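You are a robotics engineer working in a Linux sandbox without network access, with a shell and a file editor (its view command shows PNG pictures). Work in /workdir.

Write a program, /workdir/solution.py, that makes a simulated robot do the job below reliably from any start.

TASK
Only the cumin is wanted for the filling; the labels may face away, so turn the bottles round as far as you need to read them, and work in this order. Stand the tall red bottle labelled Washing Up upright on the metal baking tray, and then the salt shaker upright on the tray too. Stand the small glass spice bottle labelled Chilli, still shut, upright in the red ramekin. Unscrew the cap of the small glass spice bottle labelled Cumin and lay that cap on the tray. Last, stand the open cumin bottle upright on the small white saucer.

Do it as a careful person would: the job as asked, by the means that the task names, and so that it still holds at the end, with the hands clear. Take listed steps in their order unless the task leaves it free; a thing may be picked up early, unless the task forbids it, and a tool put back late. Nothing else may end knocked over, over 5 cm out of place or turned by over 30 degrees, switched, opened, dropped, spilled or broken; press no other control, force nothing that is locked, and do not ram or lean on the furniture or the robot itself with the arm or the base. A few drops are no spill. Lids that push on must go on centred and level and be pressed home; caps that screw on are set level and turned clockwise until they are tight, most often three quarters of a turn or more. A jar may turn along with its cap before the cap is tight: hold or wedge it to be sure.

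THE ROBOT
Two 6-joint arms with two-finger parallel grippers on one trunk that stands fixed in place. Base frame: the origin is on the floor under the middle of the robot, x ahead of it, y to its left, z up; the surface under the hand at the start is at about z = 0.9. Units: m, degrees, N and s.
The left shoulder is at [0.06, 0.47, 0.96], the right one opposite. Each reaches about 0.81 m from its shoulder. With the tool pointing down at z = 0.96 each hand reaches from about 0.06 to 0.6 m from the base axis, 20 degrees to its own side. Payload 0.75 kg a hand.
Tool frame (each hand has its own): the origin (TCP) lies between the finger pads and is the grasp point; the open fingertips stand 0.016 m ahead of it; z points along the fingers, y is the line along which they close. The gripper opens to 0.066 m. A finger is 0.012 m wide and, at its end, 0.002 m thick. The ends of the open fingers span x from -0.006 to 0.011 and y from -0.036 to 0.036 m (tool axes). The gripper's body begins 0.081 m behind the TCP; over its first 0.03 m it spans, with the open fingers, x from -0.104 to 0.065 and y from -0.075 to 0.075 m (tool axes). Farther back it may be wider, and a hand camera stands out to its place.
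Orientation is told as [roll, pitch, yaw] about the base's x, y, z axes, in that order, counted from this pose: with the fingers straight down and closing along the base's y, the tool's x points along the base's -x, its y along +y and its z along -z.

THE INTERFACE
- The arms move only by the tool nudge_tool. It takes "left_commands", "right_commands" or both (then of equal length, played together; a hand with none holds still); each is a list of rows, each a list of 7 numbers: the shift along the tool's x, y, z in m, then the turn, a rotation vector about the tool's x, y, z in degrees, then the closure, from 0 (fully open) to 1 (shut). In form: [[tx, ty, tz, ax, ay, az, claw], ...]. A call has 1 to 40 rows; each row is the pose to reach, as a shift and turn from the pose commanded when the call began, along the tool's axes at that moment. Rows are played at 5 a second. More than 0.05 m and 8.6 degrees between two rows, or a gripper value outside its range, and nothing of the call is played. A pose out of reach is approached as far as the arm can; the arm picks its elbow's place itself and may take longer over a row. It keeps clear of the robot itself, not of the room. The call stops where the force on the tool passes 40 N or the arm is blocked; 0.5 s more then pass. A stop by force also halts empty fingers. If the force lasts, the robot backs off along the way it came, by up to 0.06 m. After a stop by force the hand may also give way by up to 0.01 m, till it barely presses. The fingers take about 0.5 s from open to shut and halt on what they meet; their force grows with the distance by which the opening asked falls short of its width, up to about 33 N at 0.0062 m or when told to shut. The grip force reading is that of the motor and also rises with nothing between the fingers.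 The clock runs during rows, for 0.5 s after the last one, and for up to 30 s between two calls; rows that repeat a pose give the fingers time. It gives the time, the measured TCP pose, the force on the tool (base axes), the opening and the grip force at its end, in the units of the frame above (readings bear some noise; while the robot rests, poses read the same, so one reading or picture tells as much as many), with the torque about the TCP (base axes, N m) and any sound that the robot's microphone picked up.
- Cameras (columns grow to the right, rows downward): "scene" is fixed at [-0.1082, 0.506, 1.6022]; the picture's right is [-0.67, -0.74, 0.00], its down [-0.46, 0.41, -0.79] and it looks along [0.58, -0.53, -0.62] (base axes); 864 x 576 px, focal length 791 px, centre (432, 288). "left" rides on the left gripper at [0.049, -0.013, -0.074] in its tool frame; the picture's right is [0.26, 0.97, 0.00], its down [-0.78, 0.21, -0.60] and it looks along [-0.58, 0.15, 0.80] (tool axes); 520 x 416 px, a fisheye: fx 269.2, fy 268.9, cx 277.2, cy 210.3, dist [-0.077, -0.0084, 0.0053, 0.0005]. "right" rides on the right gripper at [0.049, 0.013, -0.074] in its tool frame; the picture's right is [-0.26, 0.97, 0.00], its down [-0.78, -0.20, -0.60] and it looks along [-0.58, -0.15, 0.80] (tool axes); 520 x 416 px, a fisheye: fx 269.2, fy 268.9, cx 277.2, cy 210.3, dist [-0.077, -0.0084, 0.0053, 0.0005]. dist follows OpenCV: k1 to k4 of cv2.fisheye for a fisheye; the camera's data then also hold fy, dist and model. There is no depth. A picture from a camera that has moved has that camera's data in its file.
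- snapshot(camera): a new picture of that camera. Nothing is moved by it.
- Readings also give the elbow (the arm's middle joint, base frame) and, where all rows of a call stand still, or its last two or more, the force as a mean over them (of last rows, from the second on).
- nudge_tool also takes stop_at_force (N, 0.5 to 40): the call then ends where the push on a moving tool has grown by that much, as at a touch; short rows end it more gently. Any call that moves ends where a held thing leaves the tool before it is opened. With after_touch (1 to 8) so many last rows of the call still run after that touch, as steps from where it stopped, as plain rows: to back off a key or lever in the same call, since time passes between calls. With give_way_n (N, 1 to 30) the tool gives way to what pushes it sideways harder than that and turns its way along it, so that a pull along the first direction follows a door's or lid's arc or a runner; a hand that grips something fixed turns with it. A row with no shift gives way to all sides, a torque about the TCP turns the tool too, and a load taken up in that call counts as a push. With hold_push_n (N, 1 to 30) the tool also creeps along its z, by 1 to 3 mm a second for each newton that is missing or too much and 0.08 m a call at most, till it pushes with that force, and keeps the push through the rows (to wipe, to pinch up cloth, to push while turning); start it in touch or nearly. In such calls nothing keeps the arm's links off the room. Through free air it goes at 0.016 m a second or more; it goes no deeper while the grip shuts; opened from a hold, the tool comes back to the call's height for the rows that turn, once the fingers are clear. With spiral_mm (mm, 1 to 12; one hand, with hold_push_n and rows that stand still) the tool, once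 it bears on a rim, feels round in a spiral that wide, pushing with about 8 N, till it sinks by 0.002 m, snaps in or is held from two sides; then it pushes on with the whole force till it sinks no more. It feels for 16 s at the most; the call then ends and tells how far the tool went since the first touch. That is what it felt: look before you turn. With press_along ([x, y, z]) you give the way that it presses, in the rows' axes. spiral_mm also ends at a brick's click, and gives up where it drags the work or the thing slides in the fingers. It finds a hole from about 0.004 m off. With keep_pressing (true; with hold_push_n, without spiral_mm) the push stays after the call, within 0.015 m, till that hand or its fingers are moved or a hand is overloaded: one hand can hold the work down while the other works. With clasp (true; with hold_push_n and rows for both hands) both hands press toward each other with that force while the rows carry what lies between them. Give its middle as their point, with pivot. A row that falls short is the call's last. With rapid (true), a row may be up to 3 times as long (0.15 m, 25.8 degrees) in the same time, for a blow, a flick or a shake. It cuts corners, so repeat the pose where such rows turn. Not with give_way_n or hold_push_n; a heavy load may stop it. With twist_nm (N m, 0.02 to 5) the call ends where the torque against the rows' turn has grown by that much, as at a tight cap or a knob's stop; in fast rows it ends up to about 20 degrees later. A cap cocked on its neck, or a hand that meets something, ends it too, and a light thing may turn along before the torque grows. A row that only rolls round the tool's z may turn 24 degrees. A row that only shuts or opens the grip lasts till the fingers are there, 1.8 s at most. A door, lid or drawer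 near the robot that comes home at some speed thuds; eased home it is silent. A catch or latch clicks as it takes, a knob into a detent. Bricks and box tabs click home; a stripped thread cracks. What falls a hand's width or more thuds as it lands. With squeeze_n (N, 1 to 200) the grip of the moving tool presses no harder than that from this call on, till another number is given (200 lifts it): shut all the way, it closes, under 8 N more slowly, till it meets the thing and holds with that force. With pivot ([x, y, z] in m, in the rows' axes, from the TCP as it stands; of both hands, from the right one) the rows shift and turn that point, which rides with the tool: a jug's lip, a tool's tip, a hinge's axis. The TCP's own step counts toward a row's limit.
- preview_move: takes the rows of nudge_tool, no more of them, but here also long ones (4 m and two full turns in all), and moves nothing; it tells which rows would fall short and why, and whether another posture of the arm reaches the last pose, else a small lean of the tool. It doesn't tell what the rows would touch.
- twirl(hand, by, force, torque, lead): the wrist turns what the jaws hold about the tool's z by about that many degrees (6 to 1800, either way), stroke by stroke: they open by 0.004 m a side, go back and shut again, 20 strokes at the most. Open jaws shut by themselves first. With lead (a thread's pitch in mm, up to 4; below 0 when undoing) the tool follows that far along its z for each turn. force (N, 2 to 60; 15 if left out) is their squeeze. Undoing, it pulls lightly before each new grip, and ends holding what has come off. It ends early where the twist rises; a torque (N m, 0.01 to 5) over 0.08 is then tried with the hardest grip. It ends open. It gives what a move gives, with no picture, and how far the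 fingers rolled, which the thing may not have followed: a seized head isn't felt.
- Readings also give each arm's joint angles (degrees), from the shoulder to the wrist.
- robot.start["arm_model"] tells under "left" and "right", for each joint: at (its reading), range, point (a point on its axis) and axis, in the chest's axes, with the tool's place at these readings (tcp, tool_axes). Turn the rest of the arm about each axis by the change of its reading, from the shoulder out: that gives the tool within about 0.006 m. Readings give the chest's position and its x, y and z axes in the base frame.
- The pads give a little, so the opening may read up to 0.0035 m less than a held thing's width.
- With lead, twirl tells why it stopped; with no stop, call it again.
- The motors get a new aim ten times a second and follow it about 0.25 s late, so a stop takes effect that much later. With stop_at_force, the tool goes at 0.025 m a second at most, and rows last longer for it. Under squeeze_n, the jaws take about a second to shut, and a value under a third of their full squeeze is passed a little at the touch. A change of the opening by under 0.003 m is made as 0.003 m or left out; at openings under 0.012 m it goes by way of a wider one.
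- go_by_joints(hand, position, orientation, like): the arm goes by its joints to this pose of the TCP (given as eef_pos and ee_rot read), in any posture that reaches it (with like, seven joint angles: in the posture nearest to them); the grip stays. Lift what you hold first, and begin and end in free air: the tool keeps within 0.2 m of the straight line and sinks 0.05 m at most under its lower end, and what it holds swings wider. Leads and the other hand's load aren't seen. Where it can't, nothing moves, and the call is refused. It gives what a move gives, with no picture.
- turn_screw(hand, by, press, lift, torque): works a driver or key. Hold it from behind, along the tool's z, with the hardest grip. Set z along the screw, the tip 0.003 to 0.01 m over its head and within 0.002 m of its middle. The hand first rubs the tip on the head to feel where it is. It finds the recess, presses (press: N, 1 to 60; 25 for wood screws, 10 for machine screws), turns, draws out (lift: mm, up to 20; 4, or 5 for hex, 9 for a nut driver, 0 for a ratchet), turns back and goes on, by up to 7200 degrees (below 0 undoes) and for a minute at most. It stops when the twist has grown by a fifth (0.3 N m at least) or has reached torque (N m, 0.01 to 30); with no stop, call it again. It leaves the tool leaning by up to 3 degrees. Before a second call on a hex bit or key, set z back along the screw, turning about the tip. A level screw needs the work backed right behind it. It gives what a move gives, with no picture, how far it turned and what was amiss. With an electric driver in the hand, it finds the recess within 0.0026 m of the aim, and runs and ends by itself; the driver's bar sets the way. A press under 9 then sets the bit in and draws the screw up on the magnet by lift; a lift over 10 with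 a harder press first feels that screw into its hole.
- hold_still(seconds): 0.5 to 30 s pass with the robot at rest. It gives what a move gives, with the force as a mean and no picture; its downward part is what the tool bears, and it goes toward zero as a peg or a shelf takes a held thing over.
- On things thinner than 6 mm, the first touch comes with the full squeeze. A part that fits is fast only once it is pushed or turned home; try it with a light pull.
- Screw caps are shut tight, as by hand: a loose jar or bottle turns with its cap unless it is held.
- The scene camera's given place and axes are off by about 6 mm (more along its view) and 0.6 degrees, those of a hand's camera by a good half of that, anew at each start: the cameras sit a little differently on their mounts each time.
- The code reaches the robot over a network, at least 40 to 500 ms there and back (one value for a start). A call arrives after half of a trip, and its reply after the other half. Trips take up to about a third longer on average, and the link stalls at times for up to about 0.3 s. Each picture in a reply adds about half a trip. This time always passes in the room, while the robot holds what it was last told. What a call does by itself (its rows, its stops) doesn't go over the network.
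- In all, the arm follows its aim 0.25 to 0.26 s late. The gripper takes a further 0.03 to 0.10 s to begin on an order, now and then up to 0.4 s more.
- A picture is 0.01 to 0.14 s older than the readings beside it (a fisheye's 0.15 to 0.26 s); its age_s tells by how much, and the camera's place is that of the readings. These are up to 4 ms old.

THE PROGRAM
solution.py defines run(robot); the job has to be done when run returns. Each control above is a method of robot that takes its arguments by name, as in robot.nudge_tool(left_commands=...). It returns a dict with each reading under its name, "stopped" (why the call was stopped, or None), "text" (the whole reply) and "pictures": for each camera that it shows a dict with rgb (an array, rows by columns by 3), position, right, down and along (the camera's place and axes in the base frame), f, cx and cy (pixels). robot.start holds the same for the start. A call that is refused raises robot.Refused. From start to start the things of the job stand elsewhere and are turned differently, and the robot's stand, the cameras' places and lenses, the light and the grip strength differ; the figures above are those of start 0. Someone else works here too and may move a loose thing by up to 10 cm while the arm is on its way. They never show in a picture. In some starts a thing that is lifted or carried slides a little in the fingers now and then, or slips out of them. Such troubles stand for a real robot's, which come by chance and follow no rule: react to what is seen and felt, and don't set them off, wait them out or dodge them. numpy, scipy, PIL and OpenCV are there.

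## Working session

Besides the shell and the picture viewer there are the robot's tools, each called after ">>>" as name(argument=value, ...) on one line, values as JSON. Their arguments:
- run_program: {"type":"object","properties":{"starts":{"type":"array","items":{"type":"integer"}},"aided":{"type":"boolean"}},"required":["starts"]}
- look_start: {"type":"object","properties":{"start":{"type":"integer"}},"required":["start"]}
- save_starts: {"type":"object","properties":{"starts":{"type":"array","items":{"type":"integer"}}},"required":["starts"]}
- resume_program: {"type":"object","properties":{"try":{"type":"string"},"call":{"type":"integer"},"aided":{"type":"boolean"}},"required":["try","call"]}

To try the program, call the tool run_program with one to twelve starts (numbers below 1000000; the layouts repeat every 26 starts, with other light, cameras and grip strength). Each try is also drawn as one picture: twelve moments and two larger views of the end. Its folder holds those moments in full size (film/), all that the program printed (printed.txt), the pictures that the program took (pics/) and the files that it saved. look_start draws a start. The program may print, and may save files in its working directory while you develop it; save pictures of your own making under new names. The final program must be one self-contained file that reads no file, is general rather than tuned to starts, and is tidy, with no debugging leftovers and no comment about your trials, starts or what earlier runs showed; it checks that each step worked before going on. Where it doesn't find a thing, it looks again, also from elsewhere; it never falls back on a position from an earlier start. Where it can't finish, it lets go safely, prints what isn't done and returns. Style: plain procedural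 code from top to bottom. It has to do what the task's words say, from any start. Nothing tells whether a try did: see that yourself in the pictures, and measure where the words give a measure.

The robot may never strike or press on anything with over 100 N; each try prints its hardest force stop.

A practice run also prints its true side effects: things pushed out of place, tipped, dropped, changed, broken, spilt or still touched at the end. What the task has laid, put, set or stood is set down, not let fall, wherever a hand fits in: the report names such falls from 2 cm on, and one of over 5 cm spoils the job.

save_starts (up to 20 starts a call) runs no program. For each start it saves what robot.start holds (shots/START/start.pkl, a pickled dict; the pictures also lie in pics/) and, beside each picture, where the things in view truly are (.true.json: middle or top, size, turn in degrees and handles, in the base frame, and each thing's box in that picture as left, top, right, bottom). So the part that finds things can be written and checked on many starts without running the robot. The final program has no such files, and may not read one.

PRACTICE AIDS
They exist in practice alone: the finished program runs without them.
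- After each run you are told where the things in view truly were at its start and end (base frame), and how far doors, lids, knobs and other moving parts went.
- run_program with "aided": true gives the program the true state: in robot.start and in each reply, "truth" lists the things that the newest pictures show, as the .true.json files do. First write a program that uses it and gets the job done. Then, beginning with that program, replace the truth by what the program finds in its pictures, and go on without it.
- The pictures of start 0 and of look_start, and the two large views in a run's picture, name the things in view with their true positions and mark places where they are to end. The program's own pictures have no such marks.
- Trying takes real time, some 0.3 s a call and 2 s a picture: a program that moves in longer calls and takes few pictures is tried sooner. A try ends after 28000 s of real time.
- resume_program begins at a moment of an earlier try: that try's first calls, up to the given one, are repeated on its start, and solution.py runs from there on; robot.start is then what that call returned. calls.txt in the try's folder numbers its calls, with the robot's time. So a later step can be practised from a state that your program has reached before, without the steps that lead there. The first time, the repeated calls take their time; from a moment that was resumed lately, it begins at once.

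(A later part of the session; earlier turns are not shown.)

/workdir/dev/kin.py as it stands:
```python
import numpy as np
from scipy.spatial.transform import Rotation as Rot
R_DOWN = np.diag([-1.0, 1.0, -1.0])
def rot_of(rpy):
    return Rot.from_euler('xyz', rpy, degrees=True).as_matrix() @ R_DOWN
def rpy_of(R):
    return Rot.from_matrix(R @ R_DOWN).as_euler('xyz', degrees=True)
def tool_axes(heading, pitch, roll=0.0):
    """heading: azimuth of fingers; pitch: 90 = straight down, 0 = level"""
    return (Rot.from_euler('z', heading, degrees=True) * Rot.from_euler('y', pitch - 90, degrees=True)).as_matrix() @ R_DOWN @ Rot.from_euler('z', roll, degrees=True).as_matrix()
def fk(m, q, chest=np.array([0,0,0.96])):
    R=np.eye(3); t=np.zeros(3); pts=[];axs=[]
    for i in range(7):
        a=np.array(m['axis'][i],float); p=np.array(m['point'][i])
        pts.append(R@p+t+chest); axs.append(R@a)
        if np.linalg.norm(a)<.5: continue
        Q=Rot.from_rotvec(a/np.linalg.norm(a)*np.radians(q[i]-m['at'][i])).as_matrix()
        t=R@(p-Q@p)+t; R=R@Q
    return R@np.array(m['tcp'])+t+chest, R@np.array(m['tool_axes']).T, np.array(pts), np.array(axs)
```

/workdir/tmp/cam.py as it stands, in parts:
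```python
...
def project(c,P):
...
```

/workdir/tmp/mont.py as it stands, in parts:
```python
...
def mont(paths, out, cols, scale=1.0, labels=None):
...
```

View /workdir/tmp/a.png

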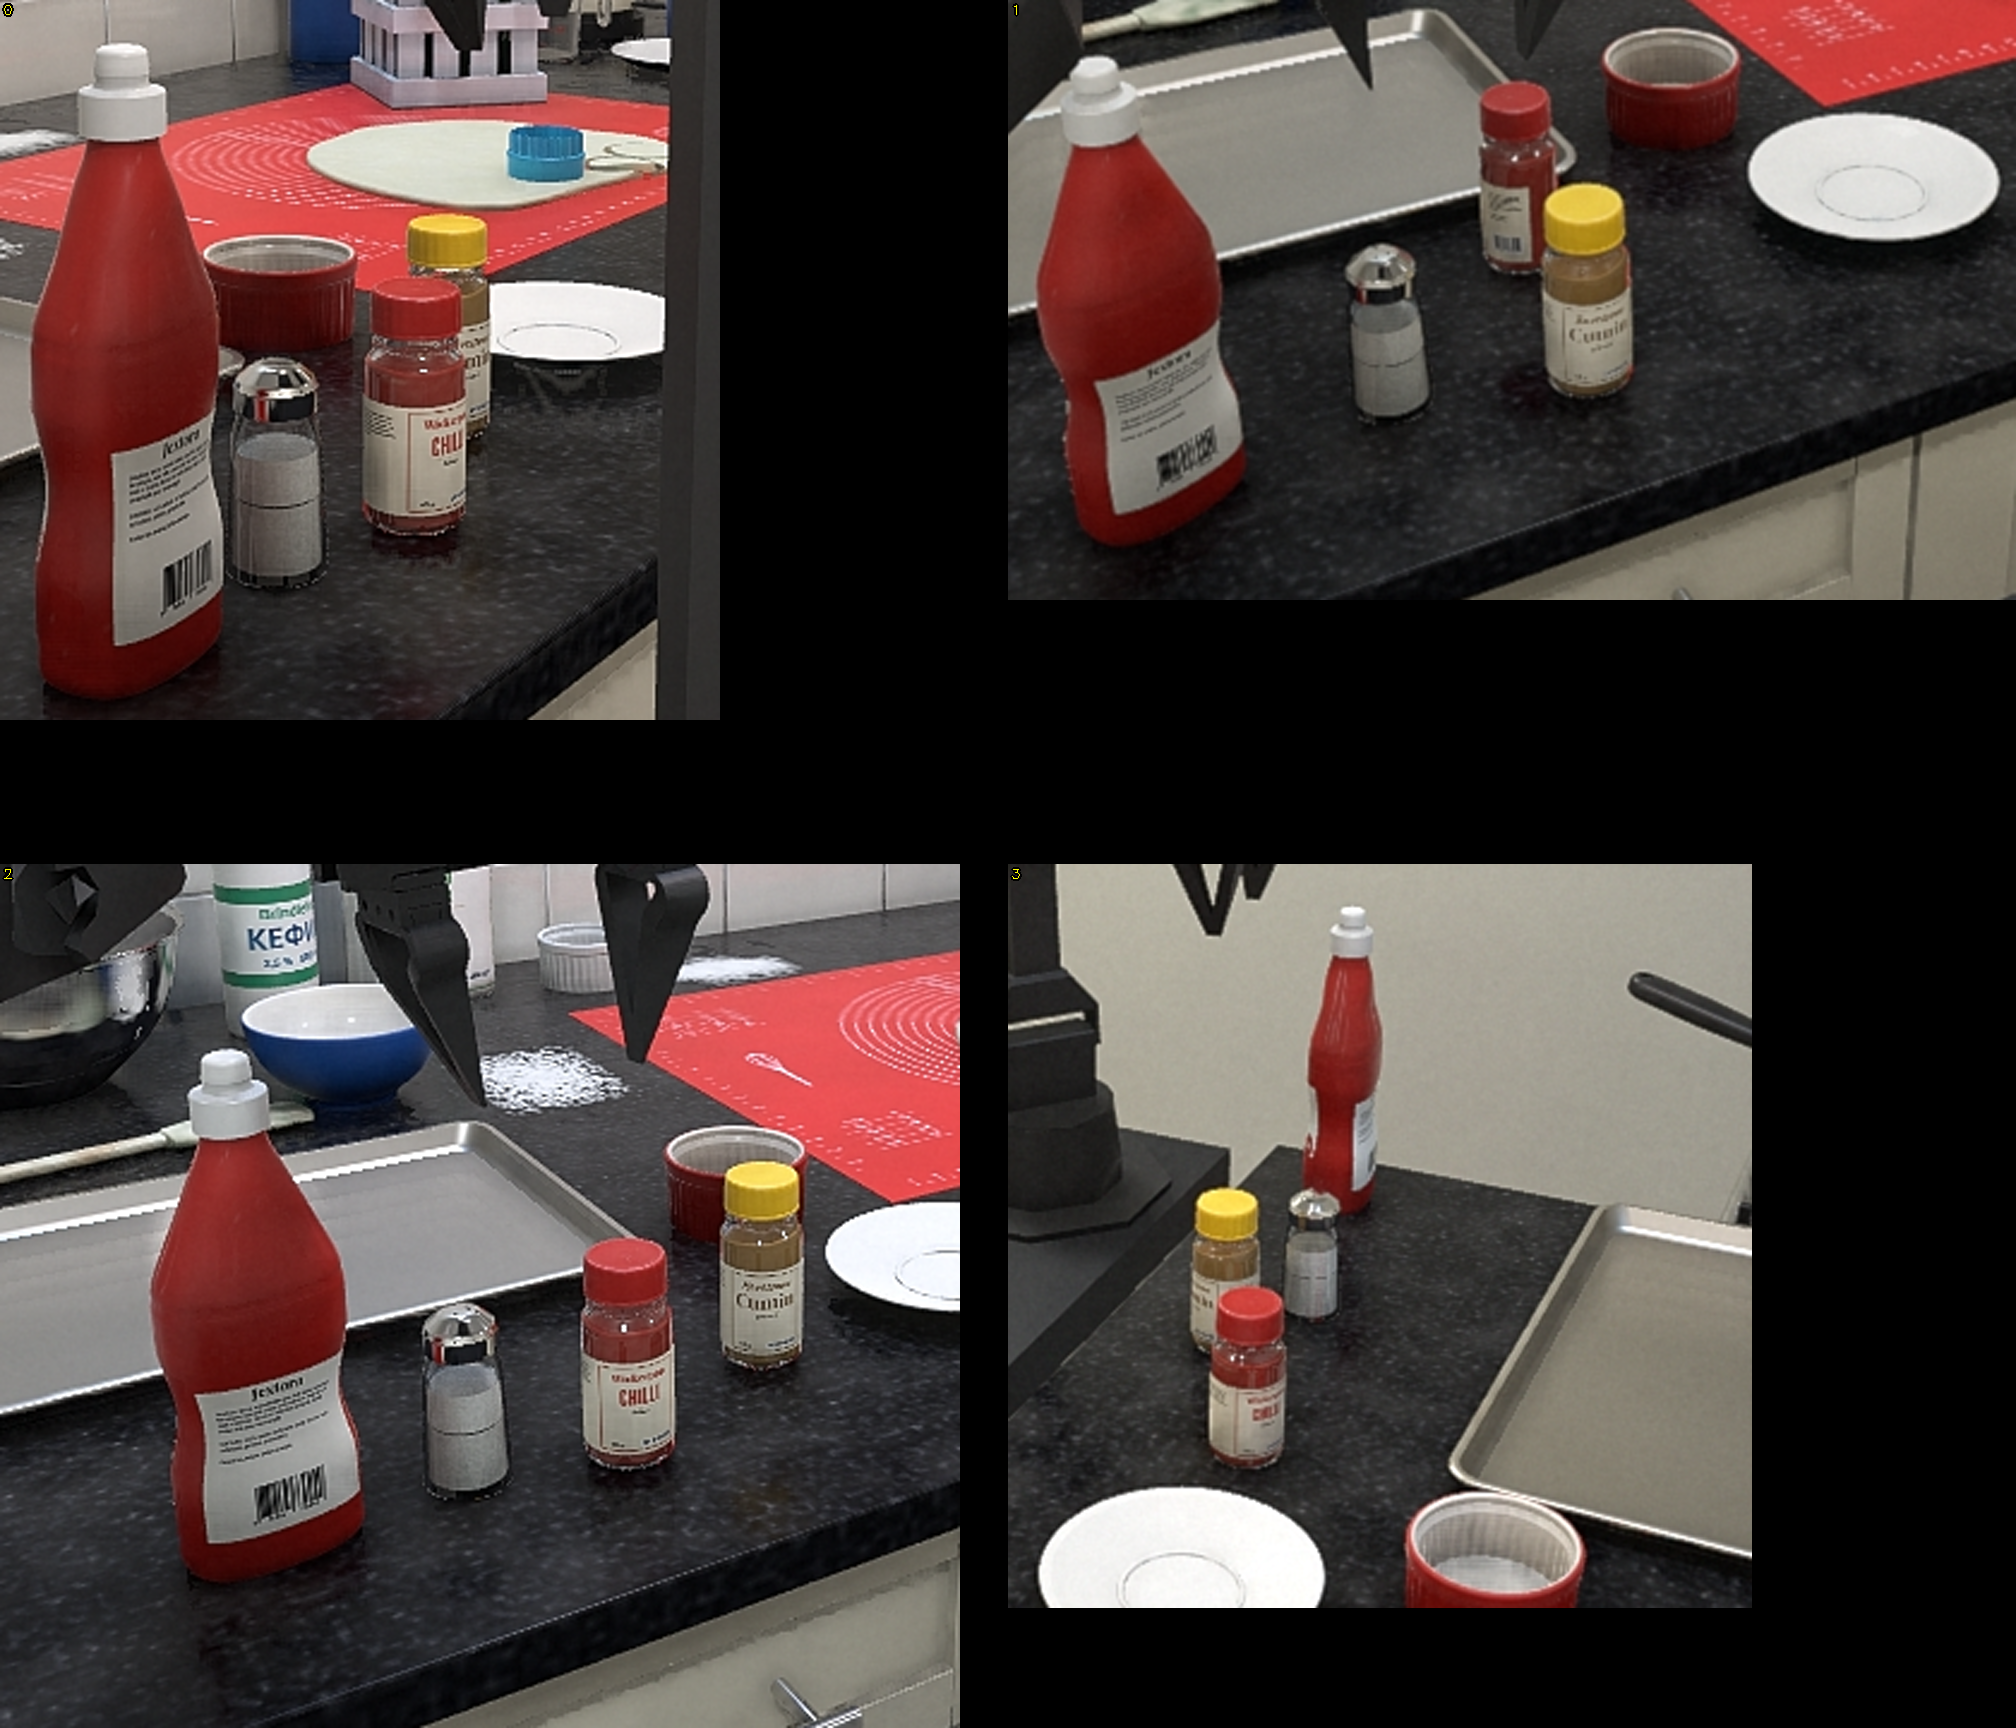

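```bash
cd /workdir; cat > tmp/sfm.py <<'E'
import sys; sys.path.insert(0,'/workdir/tmp'); sys.path.insert(0,'/workdir/dev')
import numpy as np, cv2, pickle, itertools
from scipy.spatial.transform import Rotation as Rot
from scipy.optimize import least_squares
from scipy.sparse import lil_matrix
from kin import *
def rays(c,uv):
    uv=np.atleast_2d(uv).astype(float)
    if c.get('model')=='fisheye':
        x=(uv[:,0]-c['cx'])/c['f'];y=(uv[:,1]-c['cy'])/c['fy'];td=np.hypot(x,y);k=c['dist'];th=td.copy()
        for _ in range(12): th=td/(1+k[0]*th**2+k[1]*th**4+k[2]*th**6+k[3]*th**8)
        s=np.sin(th)/np.maximum(td,1e-9)
        return np.stack([x*s,y*s,np.cos(th)],-1)
    v=np.stack([(uv[:,0]-c['cx'])/c['f'],(uv[:,1]-c['cy'])/c['f'],np.ones(len(uv))],-1)
    return v/np.linalg.norm(v,axis=1,keepdims=True)
def camR(c):
    M=np.stack([c['right'],c['down'],c['along']],1); u,s,v=np.linalg.svd(M); return u@v
if __name__=='__main__':
    D=pickle.load(open(sys.argv[1],'rb'))
    from cam import project
    from mont import mont
    ims=[]
    for e in D['log']:
        c=e['pic']; im=c['rgb'][...,::-1].copy()
        im=cv2.resize(im,None,fx=1.5,fy=1.5)
        a=np.linspace(0,2*np.pi,40)
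        for t in D['start']['truth']:
            if t['name'] in('lid','saucer','ramekin'):
                P=np.c_[t['centre'][0]+t['size'][0]/2*np.cos(a),t['centre'][1]+t['size'][0]/2*np.sin(a),0*a+t['foot_top_z'][1]]
                cv2.polylines(im,[np.int32((project(c,P)+.5)*1.5)],True,(0,255,0),1)
            if t['name']=='baking tray':
                q=np.array([[-.135,-.195],[.135,-.195],[.135,.195],[-.135,.195],[-.135,-.195]])
                P=np.concatenate([np.linspace(q[i],q[i+1],20) for i in range(4)])+t['centre'][:2]
                cv2.polylines(im,[np.int32((project(c,np.c_[P,0*P[:,0]+.918])+.5)*1.5)],True,(0,255,0),1)
        ims.append(im)
    idx=[int(i) for i in sys.argv[2:]]
    mont([ims[i] for i in idx],'/workdir/tmp/a.png',3,0.85,idx)
E
python3 tmp/sfm.py runs/004_start3/log.pkl 0 1 2 7 8 9 10 20 26
```

```text
(no output)
```

View /workdir/tmp/a.png

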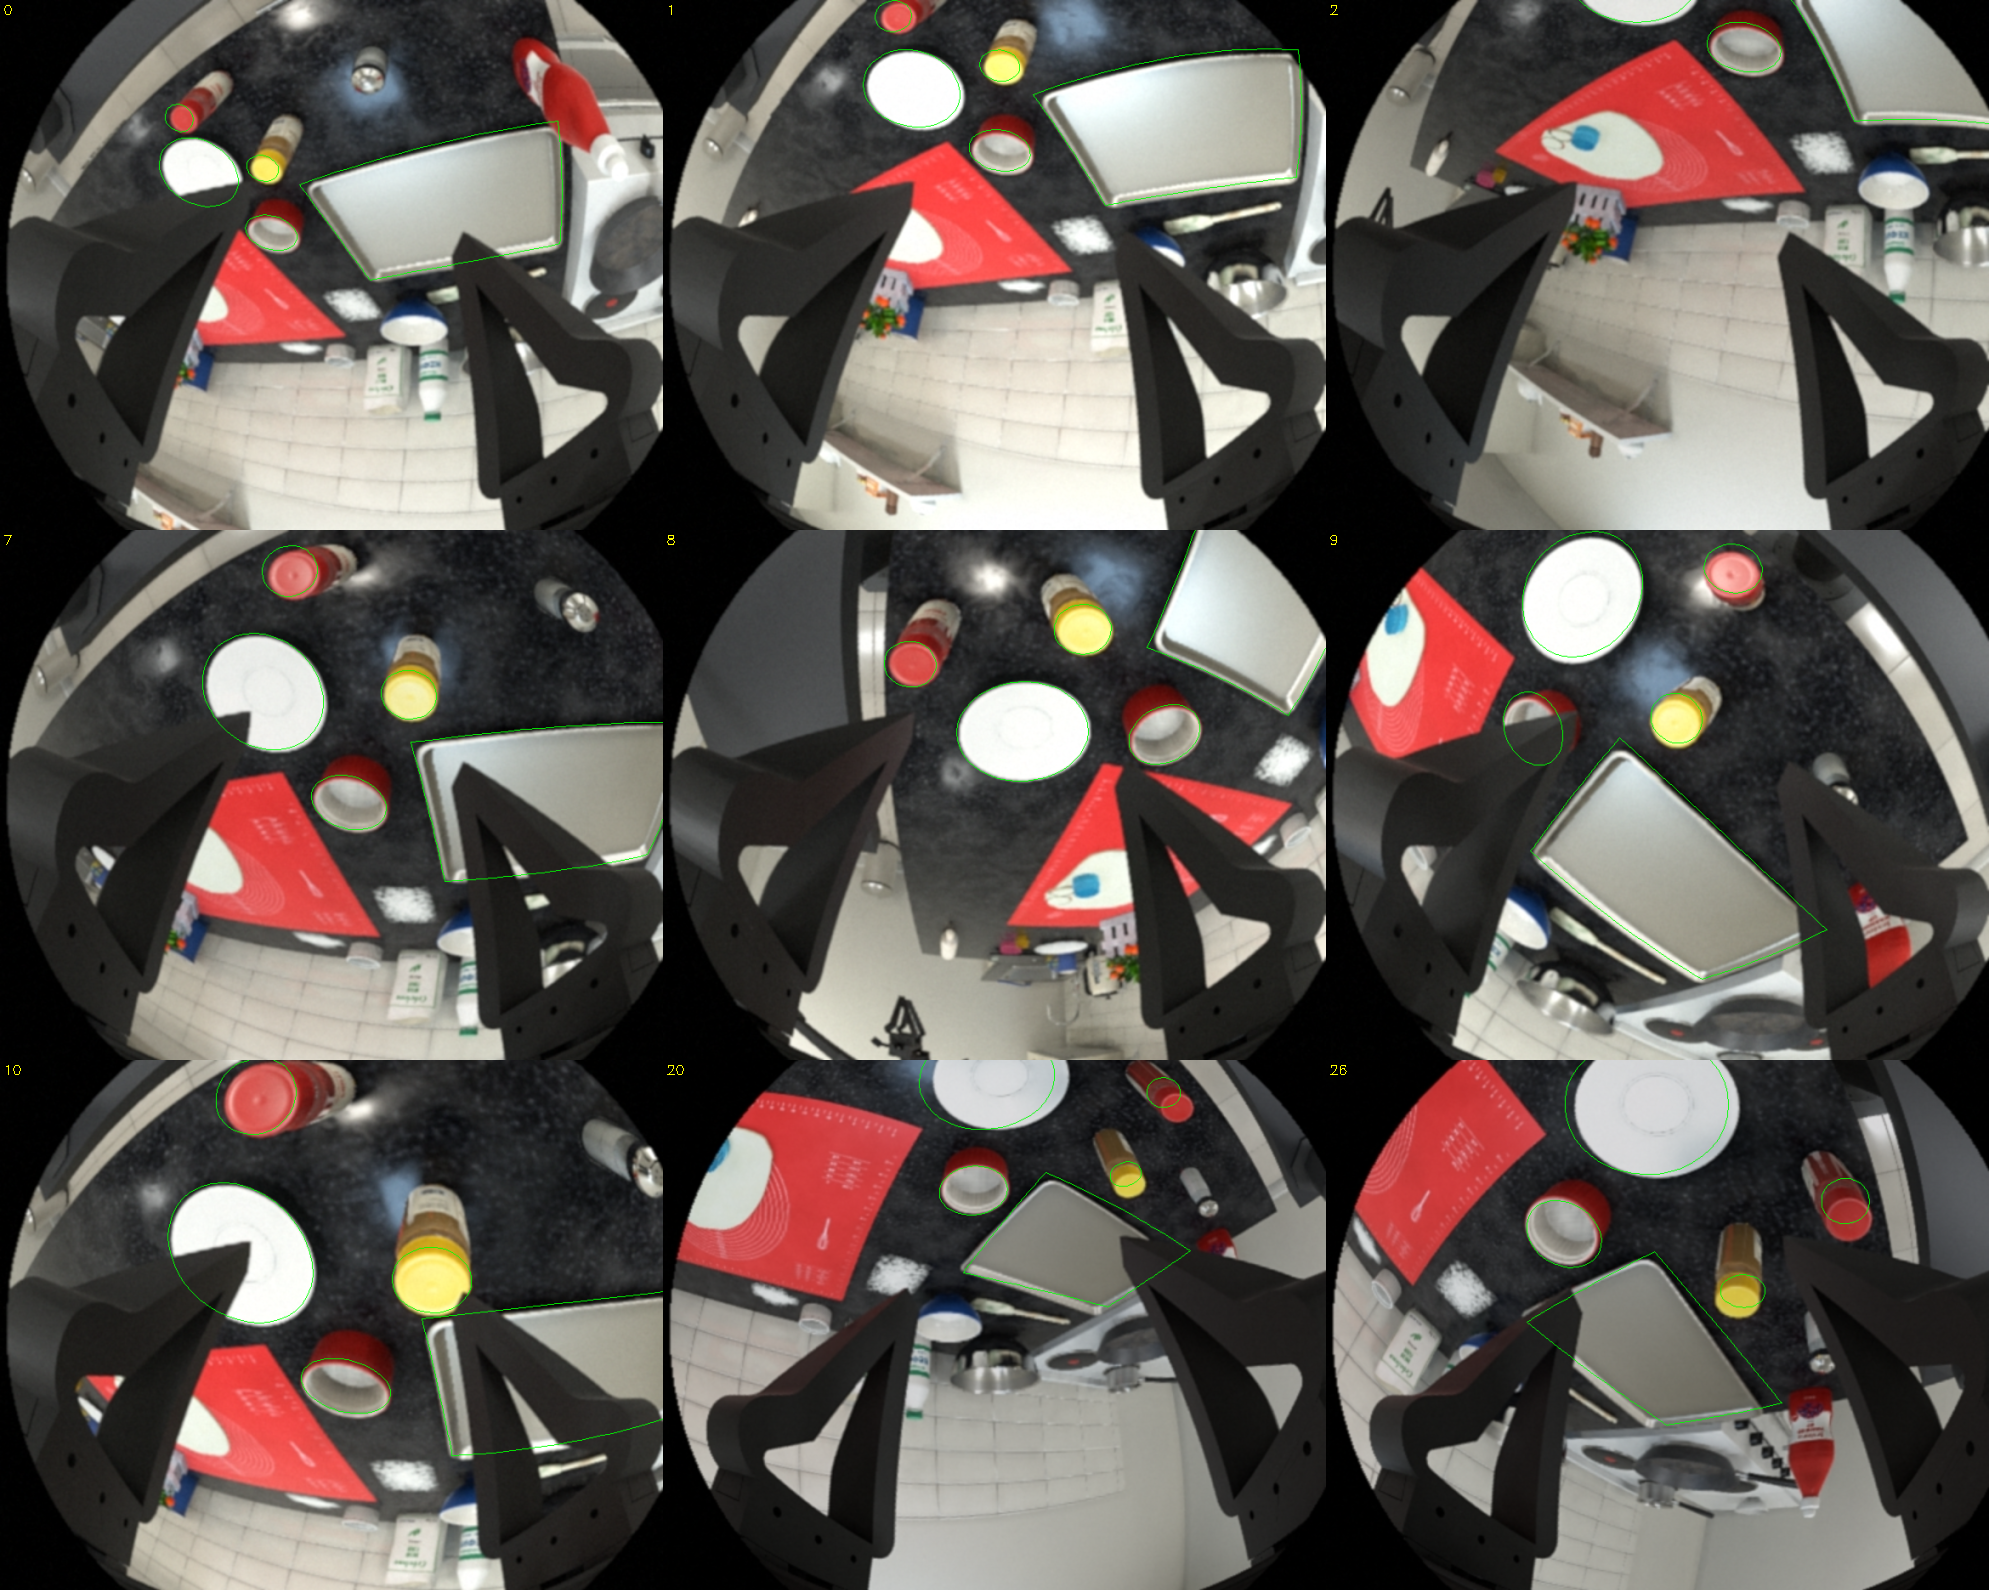

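```bash
cd /workdir; cat > tmp/edge.py <<'E'
import sys; sys.path.insert(0,'/workdir/tmp'); sys.path.insert(0,'/workdir/dev')
import numpy as np, cv2, pickle
from scipy.spatial.transform import Rotation as Rot
from scipy.optimize import least_squares
from sfm import rays, camR
def proj(c,X):
    if c.get('model')=='fisheye':
        r=np.hypot(X[...,0],X[...,1]);th=np.arctan2(r,X[...,2]);k=c['dist']
        s=th*(1+k[0]*th**2+k[1]*th**4+k[2]*th**6+k[3]*th**8)/np.maximum(r,1e-9)
        return np.stack([c['cx']+c['f']*X[...,0]*s,c['cy']+c['fy']*X[...,1]*s],-1)
    return np.stack([c['cx']+c['f']*X[...,0]/X[...,2],c['cy']+c['f']*X[...,1]/X[...,2]],-1)
A=np.linspace(0,2*np.pi,64,endpoint=False)
def rings(pr): return np.concatenate([np.c_[r*np.cos(A),r*np.sin(A),0*A+z] for z,r in pr])
def rrect(a,b,r,z):
    return np.c_[np.sign(np.cos(A+1e-6))*(a-r)+r*np.cos(A),np.sign(np.sin(A+1e-6))*(b-r)+r*np.sin(A),0*A+z]
def maps(rgb):
    f=cv2.GaussianBlur(rgb.astype(np.float32),(0,0),0.7);R,G,B=f[...,0],f[...,1],f[...,2]
    return dict(red=R-np.maximum(G,B)-0.3*np.maximum(G-B,0),yellow=np.minimum(R,G)-B,white=f.min(2),light=f.max(2))
def outline(P,eye,n):
    d=P-eye;w=d.mean(0);w/=np.linalg.norm(w);u=np.cross(w,[.3,.5,.1]);u/=np.linalg.norm(u);v=np.cross(w,u)
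    q=np.c_[d@u,d@v]/np.maximum(d@w,1e-3)[:,None]
    i=cv2.convexHull(q.astype(np.float32),returnPoints=False)[:,0];i=np.r_[i,i[0]]
    e=d[i]/np.linalg.norm(d[i],axis=1,keepdims=True)
    s=np.r_[0,np.cumsum(np.linalg.norm(np.diff(e,axis=0),axis=1))]
    t=(np.arange(n)+.5)/n*s[-1]
    f=lambda t:np.stack([np.interp(t,s,P[i,k],period=s[-1]) for k in range(3)],1)
    return f(t),f(t+s[-1]/150),f(t-s[-1]/150)
def measure(c,M,R,p,P,n,W,mask,thr=25):
    X,Xa,Xb=outline(P,p,n)
    uv=proj(c,(X-p)@R);T=proj(c,(Xa-p)@R)-proj(c,(Xb-p)@R);N=np.c_[T[:,1],-T[:,0]];N/=np.linalg.norm(N,axis=1,keepdims=True)+1e-9
    t=np.arange(-W-3,W+3.01,.5)
    S=(uv[:,None]+N[:,None]*t[None,:,None]).astype(np.float32)
    v=cv2.remap(M,S[...,0],S[...,1],cv2.INTER_LINEAR)
    ok=cv2.remap(mask,S[...,0],S[...,1],cv2.INTER_NEAREST,borderValue=0)>0
    g=(v[:,:-6]-v[:,6:])*(ok[:,:-6]&ok[:,6:]);tt=t[3:-3]
    k=np.argmax(g[:,1:-1]*np.exp(-.5*(tt[1:-1]/(W+1))**2),1)+1;I=np.arange(n)
    a,b,cc=g[I,k-1],g[I,k],g[I,k+1]
    off=tt[k]+.5*np.clip(.5*(a-cc)/np.minimum(a-2*b+cc,-1e-6),-1,1)
    good=(b>thr)&(a>0)&(cc>0)&(b>=a)&(b>=cc)&(((X-p)@R)[:,2]>0)
    return X[good],(uv+N*off[:,None])[good],N[good]
def models(truth):
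    out=[]
    for t in truth:
        o=np.r_[t['centre'][:2],0.9]
        if t['name']=='lid': out.append(('lid',rings([(.085,.0195),(.102,.0195),(.103,.0185)])+o,40))
        if t['name']=='saucer': out.append(('white',rings([(.0195,.0745),(.018,.0745)])+o,60))
        if t['name']=='ramekin': out.append(('red',rings([(.002,.041),(.038,.043),(.04,.0445),(.045,.0445)])+o,50))
        if t['name']=='baking tray': out.append(('white',np.r_[rrect(.135,.195,.025,.0175),rrect(.135,.195,.025,.015)]+o,120))
        if t['name']=='washing-up liquid': out.append(('white',rings([(.195,.0135),(.211,.0135),(.224,.007)])+o,20))
    return out
def fitcam(c,mods,mask,draw=False):
    M=maps(c['rgb']);R0=camR(c);p0=np.array(c['position']);x=np.zeros(7)
    for W in (14,10,6,4,3,2,2):
        R=R0@Rot.from_rotvec(x[:3]).as_matrix();p=p0+x[3:6]
        E=[]
        for col,P,n in mods:
            if ((P.mean(0)-p)@R)[2]<0.02: continue
            if col=='lid':
                e=[measure(c,M[k],R,p,P,n,W,mask) for k in('red','yellow')];E.append(max(e,key=lambda a:len(a[0])))
            else: E.append(measure(c,M[col],R,p,P,n,W,mask))
        if not E: return None
        X,U,N=[np.concatenate([e[i] for e in E]) for i in range(3)]
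        if len(X)<20: return None
        def f(x):
            R=R0@Rot.from_rotvec(x[:3]).as_matrix()
            return np.r_[((proj(c,(X-p0-x[3:6])@R)-U)*N).sum(1)+x[6],x[:3]/.06*.5,x[3:6]/(.01 if W<6 else .002)*.5,x[6]/.3]
        s=least_squares(f,x,loss='cauchy',f_scale=max(.7,W/4));x=s.x
    res=f(x)[:len(X)]
    cov=np.linalg.inv(s.jac.T@s.jac)
    out=dict(R=R0@Rot.from_rotvec(x[:3]).as_matrix(),p=p0+x[3:6],n=int((abs(res)<1).sum()),N=len(X),sd=np.sqrt(np.diag(cov)),bias=x[6],E=(X[abs(res)<1.5],U[abs(res)<1.5],N[abs(res)<1.5]))
    if draw:
        im=cv2.resize(c['rgb'][...,::-1].copy(),None,fx=1.5,fy=1.5)
        for col,P,n in mods:
            cv2.polylines(im,[np.int32((proj(c,(outline(P,out['p'],80)[0]-out['p'])@out['R'])+.5)*1.5*16-8)],True,(0,255,0),1,cv2.LINE_AA,4)
        out['im']=im
    return out
def fmask(log,h):
    m=np.max([cv2.GaussianBlur(e['pic']['rgb'].max(2),(0,0),1) for e in log if e['cam']==h],0)
    return cv2.erode((m>110).astype(np.uint8),np.ones((7,7),np.uint8))
if __name__=='__main__':
    from kin import *; from mont import mont
    D=pickle.load(open(sys.argv[1],'rb'));mods=models(D['start']['truth']);ims=[]
    masks={h:fmask(D['log'],h) for h in('left','right')}
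    for i,e in enumerate(D['log']):
        if e['cam']=='scene': continue
        c=e['pic'];o=fitcam(c,mods,masks[e['cam']],True)
        if o is None or o['n']<70: continue
        h=e['cam'];Rt=rot_of(e['r'][h+'_ee_rot']);pt=np.array(e['r'][h+'_eef_pos'])
        dR=o['R']@camR(c).T; tcp=o['p']+dR@(pt-c['position'])
        print(i,h,o['n'],o['N'],'rot(tool)',np.round(Rt.T@Rot.from_matrix(dR).as_rotvec(degrees=True),1),'tcp(base)',np.round((tcp-pt)*1e3,1),'sd',np.round(np.degrees(o['sd'][:3].max()),2),np.round(o['sd'][3:6].max()*1e3,1),'b %.1f'%o['bias'],e['r'][h+'_joint angles'])
        ims.append(o['im'])
    mont(ims[::2][:6],'/workdir/tmp/a.png',3,0.85)
E
python3 tmp/edge.py runs/004_start9/log.pkl;python3 tmp/edge.py runs/004_start3/log.pkl
```

```text
0 left 201 206 rot(tool) [-2.8 -1.6 -1.5] tcp(base) [-0.3 -2.   2.4] sd 0.11 1.1 b 0.0 [39.2, -4.1, 0.0, 59.3, -0.2, 106.0, 0.2]
1 left 218 226 rot(tool) [-2.7 -1.4 -1.1] tcp(base) [-1.5 -3.6  4. ] sd 0.15 1.0 b -0.0 [45.0, 10.7, 0.0, 41.9, -0.3, 98.1, 0.2]
4 left 85 87 rot(tool) [-2.4 -1.5  0.8] tcp(base) [-6.6 -6.5  4. ] sd 0.53 3.0 b 0.5 [49.5, 12.1, 0.0, 62.4, -0.2, 60.6, 0.1]
5 left 85 89 rot(tool) [-2.3  1.3  1.3] tcp(base) [-6.1 -4.9  5.7] sd 0.36 2.7 b 0.1 [49.5, 12.5, 0.0, 61.7, -0.4, 61.1, -59.9]
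6 left 143 154 rot(tool) [-0.3 -2.5  0.7] tcp(base) [-3.2 -7.6  5.8] sd 0.15 1.1 b -0.1 [49.5, 12.5, 0.0, 61.7, -0.4, 61.1, 59.8]
7 left 172 180 rot(tool) [-2.4 -1.7 -2.2] tcp(base) [-0.4 -8.   4.3] sd 0.15 0.7 b -0.1 [48.9, 37.0, 0.0, 14.0, 6.3, 113.9, 20.6]
8 left 128 150 rot(tool) [-3.   0.9 -1.9] tcp(base) [-1.7 -6.   2.4] sd 0.18 1.3 b 0.0 [49.1, 37.1, 0.0, 16.4, 6.0, 112.8, -39.7]
9 left 178 190 rot(tool) [ 0.3 -3.1 -2.1] tcp(base) [-0.2 -9.4  4.6] sd 0.17 1.0 b -0.0 [49.2, 37.0, 0.0, 14.6, 6.1, 113.8, 80.1]
10 left 141 148 rot(tool) [-2.5 -1.9 -0.9] tcp(base) [-0.7 -6.1  2.8] sd 0.16 0.5 b -0.2 [49.7, 29.8, 0.0, 45.0, 5.4, 92.2, 19.0]
11 left 108 113 rot(tool) [-0.9 -1.7  1.4] tcp(base) [-6.3 -8.4  6.5] sd 0.12 0.6 b -0.2 [53.5, 16.7, 0.0, 76.8, -9.9, 46.0, 28.1]
17 left 172 187 rot(tool) [-1.4 -2.5  0.4] tcp(base) [-0.6 -3.5  5.5] sd 0.11 0.9 b -0.1 [33.7, -27.6, 0.0, 100.0, -5.7, 69.7, 31.4]
19 right 135 137 rot(tool) [ 1.8  2.  -0.2] tcp(base) [ 1.6 -6.4 -5.8] sd 0.34 2.7 b 0.4 [39.9, -4.6, 0.0, 58.8, -0.6, 106.4, 0.6]
20 right 172 178 rot(tool) [ 1.3  1.9 -0.5] tcp(base) [ 4.4 -8.3 -8.1] sd 0.26 2.1 b 0.1 [45.4, 10.2, 0.0, 43.3, -0.6, 97.3, 0.2]
21 right 160 168 rot(tool) [ 1.1  2.3 -0.9] tcp(base) [ 7.2 -6.6 -7.7] sd 0.19 1.5 b -0.1 [49.8, 22.0, 0.0, 32.6, -0.9, 81.6, 0.1]
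23 right 157 167 rot(tool) [ 0.9  2.3 -1.5] tcp(base) [ 7.  -7.1 -7.3] sd 0.13 0.9 b -0.1 [49.7, 12.5, 0.0, 62.5, -0.3, 60.7, -0.1]
24 right 171 185 rot(tool) [ 2.2 -0.  -1.3] tcp(base) [  3.5  -7.1 -11.2] sd 0.16 1.0 b -0.0 [49.7, 12.7, 0.0, 62.0, -0.6, 60.9, 59.7]
25 right 176 182 rot(tool) [-1.8  2.2 -1.4] tcp(base) [ 8.  -4.8 -5.2] sd 0.18 1.2 b -0.1 [49.7, 12.9, 0.0, 61.6, -0.8, 61.2, -60.0]
26 right 143 163 rot(tool) [-2.1  2.6 -0.6] tcp(base) [  8.3 -19.2 -16.8] sd 0.16 0.9 b -0.0 [54.0, 36.6, 0.0, 15.8, -7.5, 113.6, -20.9]
27 right 182 193 rot(tool) [2.3 0.6 0. ] tcp(base) [  1.2 -11.5  -8.4] sd 0.14 0.9 b -0.0 [54.1, 38.8, 0.0, 12.7, -7.6, 114.9, 38.9]
28 right 161 175 rot(tool) [-2.1  1.5  0.2] tcp(base) [ 4.4 -8.4 -7.2] sd 0.2 1.0 b 0.1 [54.1, 37.7, 0.0, 13.5, -7.6, 114.7, -80.5]
29 right 152 162 rot(tool) [ 0.5  2.6 -0.5] tcp(base) [ 6.6 -8.6 -3.8] sd 0.14 0.6 b -0.0 [53.2, 29.9, 0.0, 45.4, -6.6, 92.5, -19.1]
30 right 133 144 rot(tool) [-0.4  2.3 -1.5] tcp(base) [ 5.7 -6.1 -9.5] sd 0.13 0.6 b -0.0 [50.1, 16.2, 0.0, 77.6, 7.7, 46.1, -27.1]
31 right 97 100 rot(tool) [-2.7  0.6 -1.7] tcp(base) [ 1.   4.3 -7.9] sd 0.18 1.5 b -0.3 [47.6, 13.6, 0.0, 92.1, 75.1, 19.1, -91.9]
34 right 74 76 rot(tool) [-3.  -0.2 -0.5] tcp(base) [ 14.5 -30.5  -9.8] sd 0.36 3.1 b 0.6 [45.5, 15.5, 0.0, 56.4, 16.5, 48.5, -28.4]
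36 right 178 184 rot(tool) [-0.1  2.3 -0.8] tcp(base) [  4.2  -4.2 -11.8] sd 0.23 2.7 b 0.1 [18.8, -2.3, 0.0, 67.7, 15.8, 73.4, -26.0]
0 left 206 215 rot(tool) [ 0.7  0.4 -0.3] tcp(base) [-2.4  0.3  0.5] sd 0.16 1.5 b 0.0 [38.8, -3.4, 0.0, 58.9, 0.4, 105.5, -0.1]
1 left 211 218 rot(tool) [ 0.6  0.3 -0.4] tcp(base) [-3.2  0.3 -0.5] sd 0.17 1.0 b 0.1 [44.8, 9.0, 0.0, 44.8, 0.2, 96.3, 0.1]
4 left 88 91 rot(tool) [ 0.  -0.3 -0.9] tcp(base) [-5.4  0.7 -1.5] sd 0.5 3.5 b 0.4 [49.5, 11.7, 0.0, 62.5, 0.1, 60.9, 0.2]
5 left 92 101 rot(tool) [ 0.2  0.1 -0.5] tcp(base) [-1.2  1.3  3.6] sd 0.25 1.2 b 0.3 [49.5, 12.1, 0.0, 62.0, 0.1, 60.8, -60.0]
6 left 133 141 rot(tool) [-0.3  1.2 -1. ] tcp(base) [-1.3 -2.   4.2] sd 0.15 1.2 b 0.1 [49.5, 12.2, 0.0, 61.6, 0.3, 61.1, 59.5]
7 left 164 173 rot(tool) [ 0.6  0.6 -0.2] tcp(base) [-1.9  0.6  3.1] sd 0.17 0.8 b 0.0 [48.9, 36.9, 0.0, 15.1, 6.3, 114.4, 19.2]
8 left 149 161 rot(tool) [ 0.4 -0.1 -0.2] tcp(base) [-1.3  1.6  0.9] sd 0.14 0.9 b 0.0 [49.2, 36.8, 0.0, 15.3, 6.1, 114.2, -40.7]
9 left 209 212 rot(tool) [-0.3  1.2 -0.3] tcp(base) [-1.1 -2.2  3.2] sd 0.13 0.7 b 0.1 [49.2, 37.1, 0.0, 13.3, 6.2, 115.3, 78.9]
10 left 134 141 rot(tool) [ 0.7  0.9 -0.6] tcp(base) [-2.   0.2  1.6] sd 0.14 0.5 b -0.0 [50.0, 29.4, 0.0, 45.8, 5.4, 92.6, 17.8]
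11 left 102 108 rot(tool) [ 0.1  1.  -1.4] tcp(base) [-0.5  0.1  0.7] sd 0.16 0.8 b -0.1 [53.3, 16.3, 0.0, 77.1, -8.4, 46.5, 25.8]
17 left 190 197 rot(tool) [ 0.4  1.  -0.9] tcp(base) [-2.1 -0.7  1.8] sd 0.14 1.3 b 0.1 [32.8, -27.0, 0.0, 98.5, -4.8, 71.1, 29.0]
19 right 158 162 rot(tool) [ 1.   0.6 -4.6] tcp(base) [ 0.9 -0.3 -3.7] sd 0.26 2.0 b 0.2 [39.8, -4.7, 0.0, 59.2, -0.6, 106.2, 0.6]
20 right 167 175 rot(tool) [ 0.8  0.5 -4.9] tcp(base) [ 1.4 -1.  -3.1] sd 0.32 2.5 b 0.0 [45.7, 10.1, 0.0, 44.2, -0.9, 96.4, 0.5]
21 right 120 126 rot(tool) [ 0.9  0.9 -5.4] tcp(base) [ 1.1  1.1 -1.3] sd 0.18 1.7 b 0.1 [49.5, 23.2, 0.0, 31.1, -0.5, 81.5, 0.1]
23 right 131 138 rot(tool) [ 0.5  0.8 -6. ] tcp(base) [ 0.2 -0.3 -1.4] sd 0.23 1.8 b 0.0 [49.7, 12.6, 0.0, 62.2, -0.8, 60.5, 0.3]
24 right 159 172 rot(tool) [ 0.5 -0.7 -6. ] tcp(base) [-0.3  1.  -4.1] sd 0.2 1.1 b 0.1 [49.7, 12.7, 0.0, 61.8, -0.5, 61.2, 59.8]
25 right 166 171 rot(tool) [-0.4  1.5 -5.9] tcp(base) [ 1.   0.7 -2.5] sd 0.15 0.9 b -0.1 [49.7, 12.8, 0.0, 61.7, -0.9, 61.0, -59.3]
26 right 174 185 rot(tool) [ 0.8  1.2 -4.5] tcp(base) [-0.1 -0.2 -3.2] sd 0.14 0.8 b 0.1 [54.0, 37.6, 0.0, 13.6, -7.5, 114.5, -21.2]
27 right 171 178 rot(tool) [ 1.2 -0.5 -4.5] tcp(base) [ 0.2  1.3 -3.6] sd 0.23 1.6 b 0.1 [54.1, 36.9, 0.0, 15.6, -7.4, 113.6, 38.8]
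28 right 151 162 rot(tool) [-0.5  1.9 -4.5] tcp(base) [-0.2  0.1 -4.1] sd 0.41 1.9 b 0.1 [54.1, 36.7, 0.0, 17.0, -7.4, 112.7, -80.6]
29 right 145 153 rot(tool) [ 0.9  1.2 -5.2] tcp(base) [ 1.5 -0.  -2.5] sd 0.15 0.6 b 0.0 [53.1, 30.0, 0.0, 45.5, -6.7, 92.2, -19.3]
30 right 149 165 rot(tool) [ 0.3  1.3 -6.1] tcp(base) [-0.3  1.  -4.5] sd 0.11 0.4 b -0.1 [49.9, 16.6, 0.0, 77.6, 8.0, 45.8, -27.8]
36 right 153 163 rot(tool) [-1.1  0.1 -4.5] tcp(base) [  5.7  -8.5 -15.8] sd 0.2 2.1 b 0.0 [17.8, -1.9, 0.0, 67.3, 16.8, 73.3, -27.2]
```

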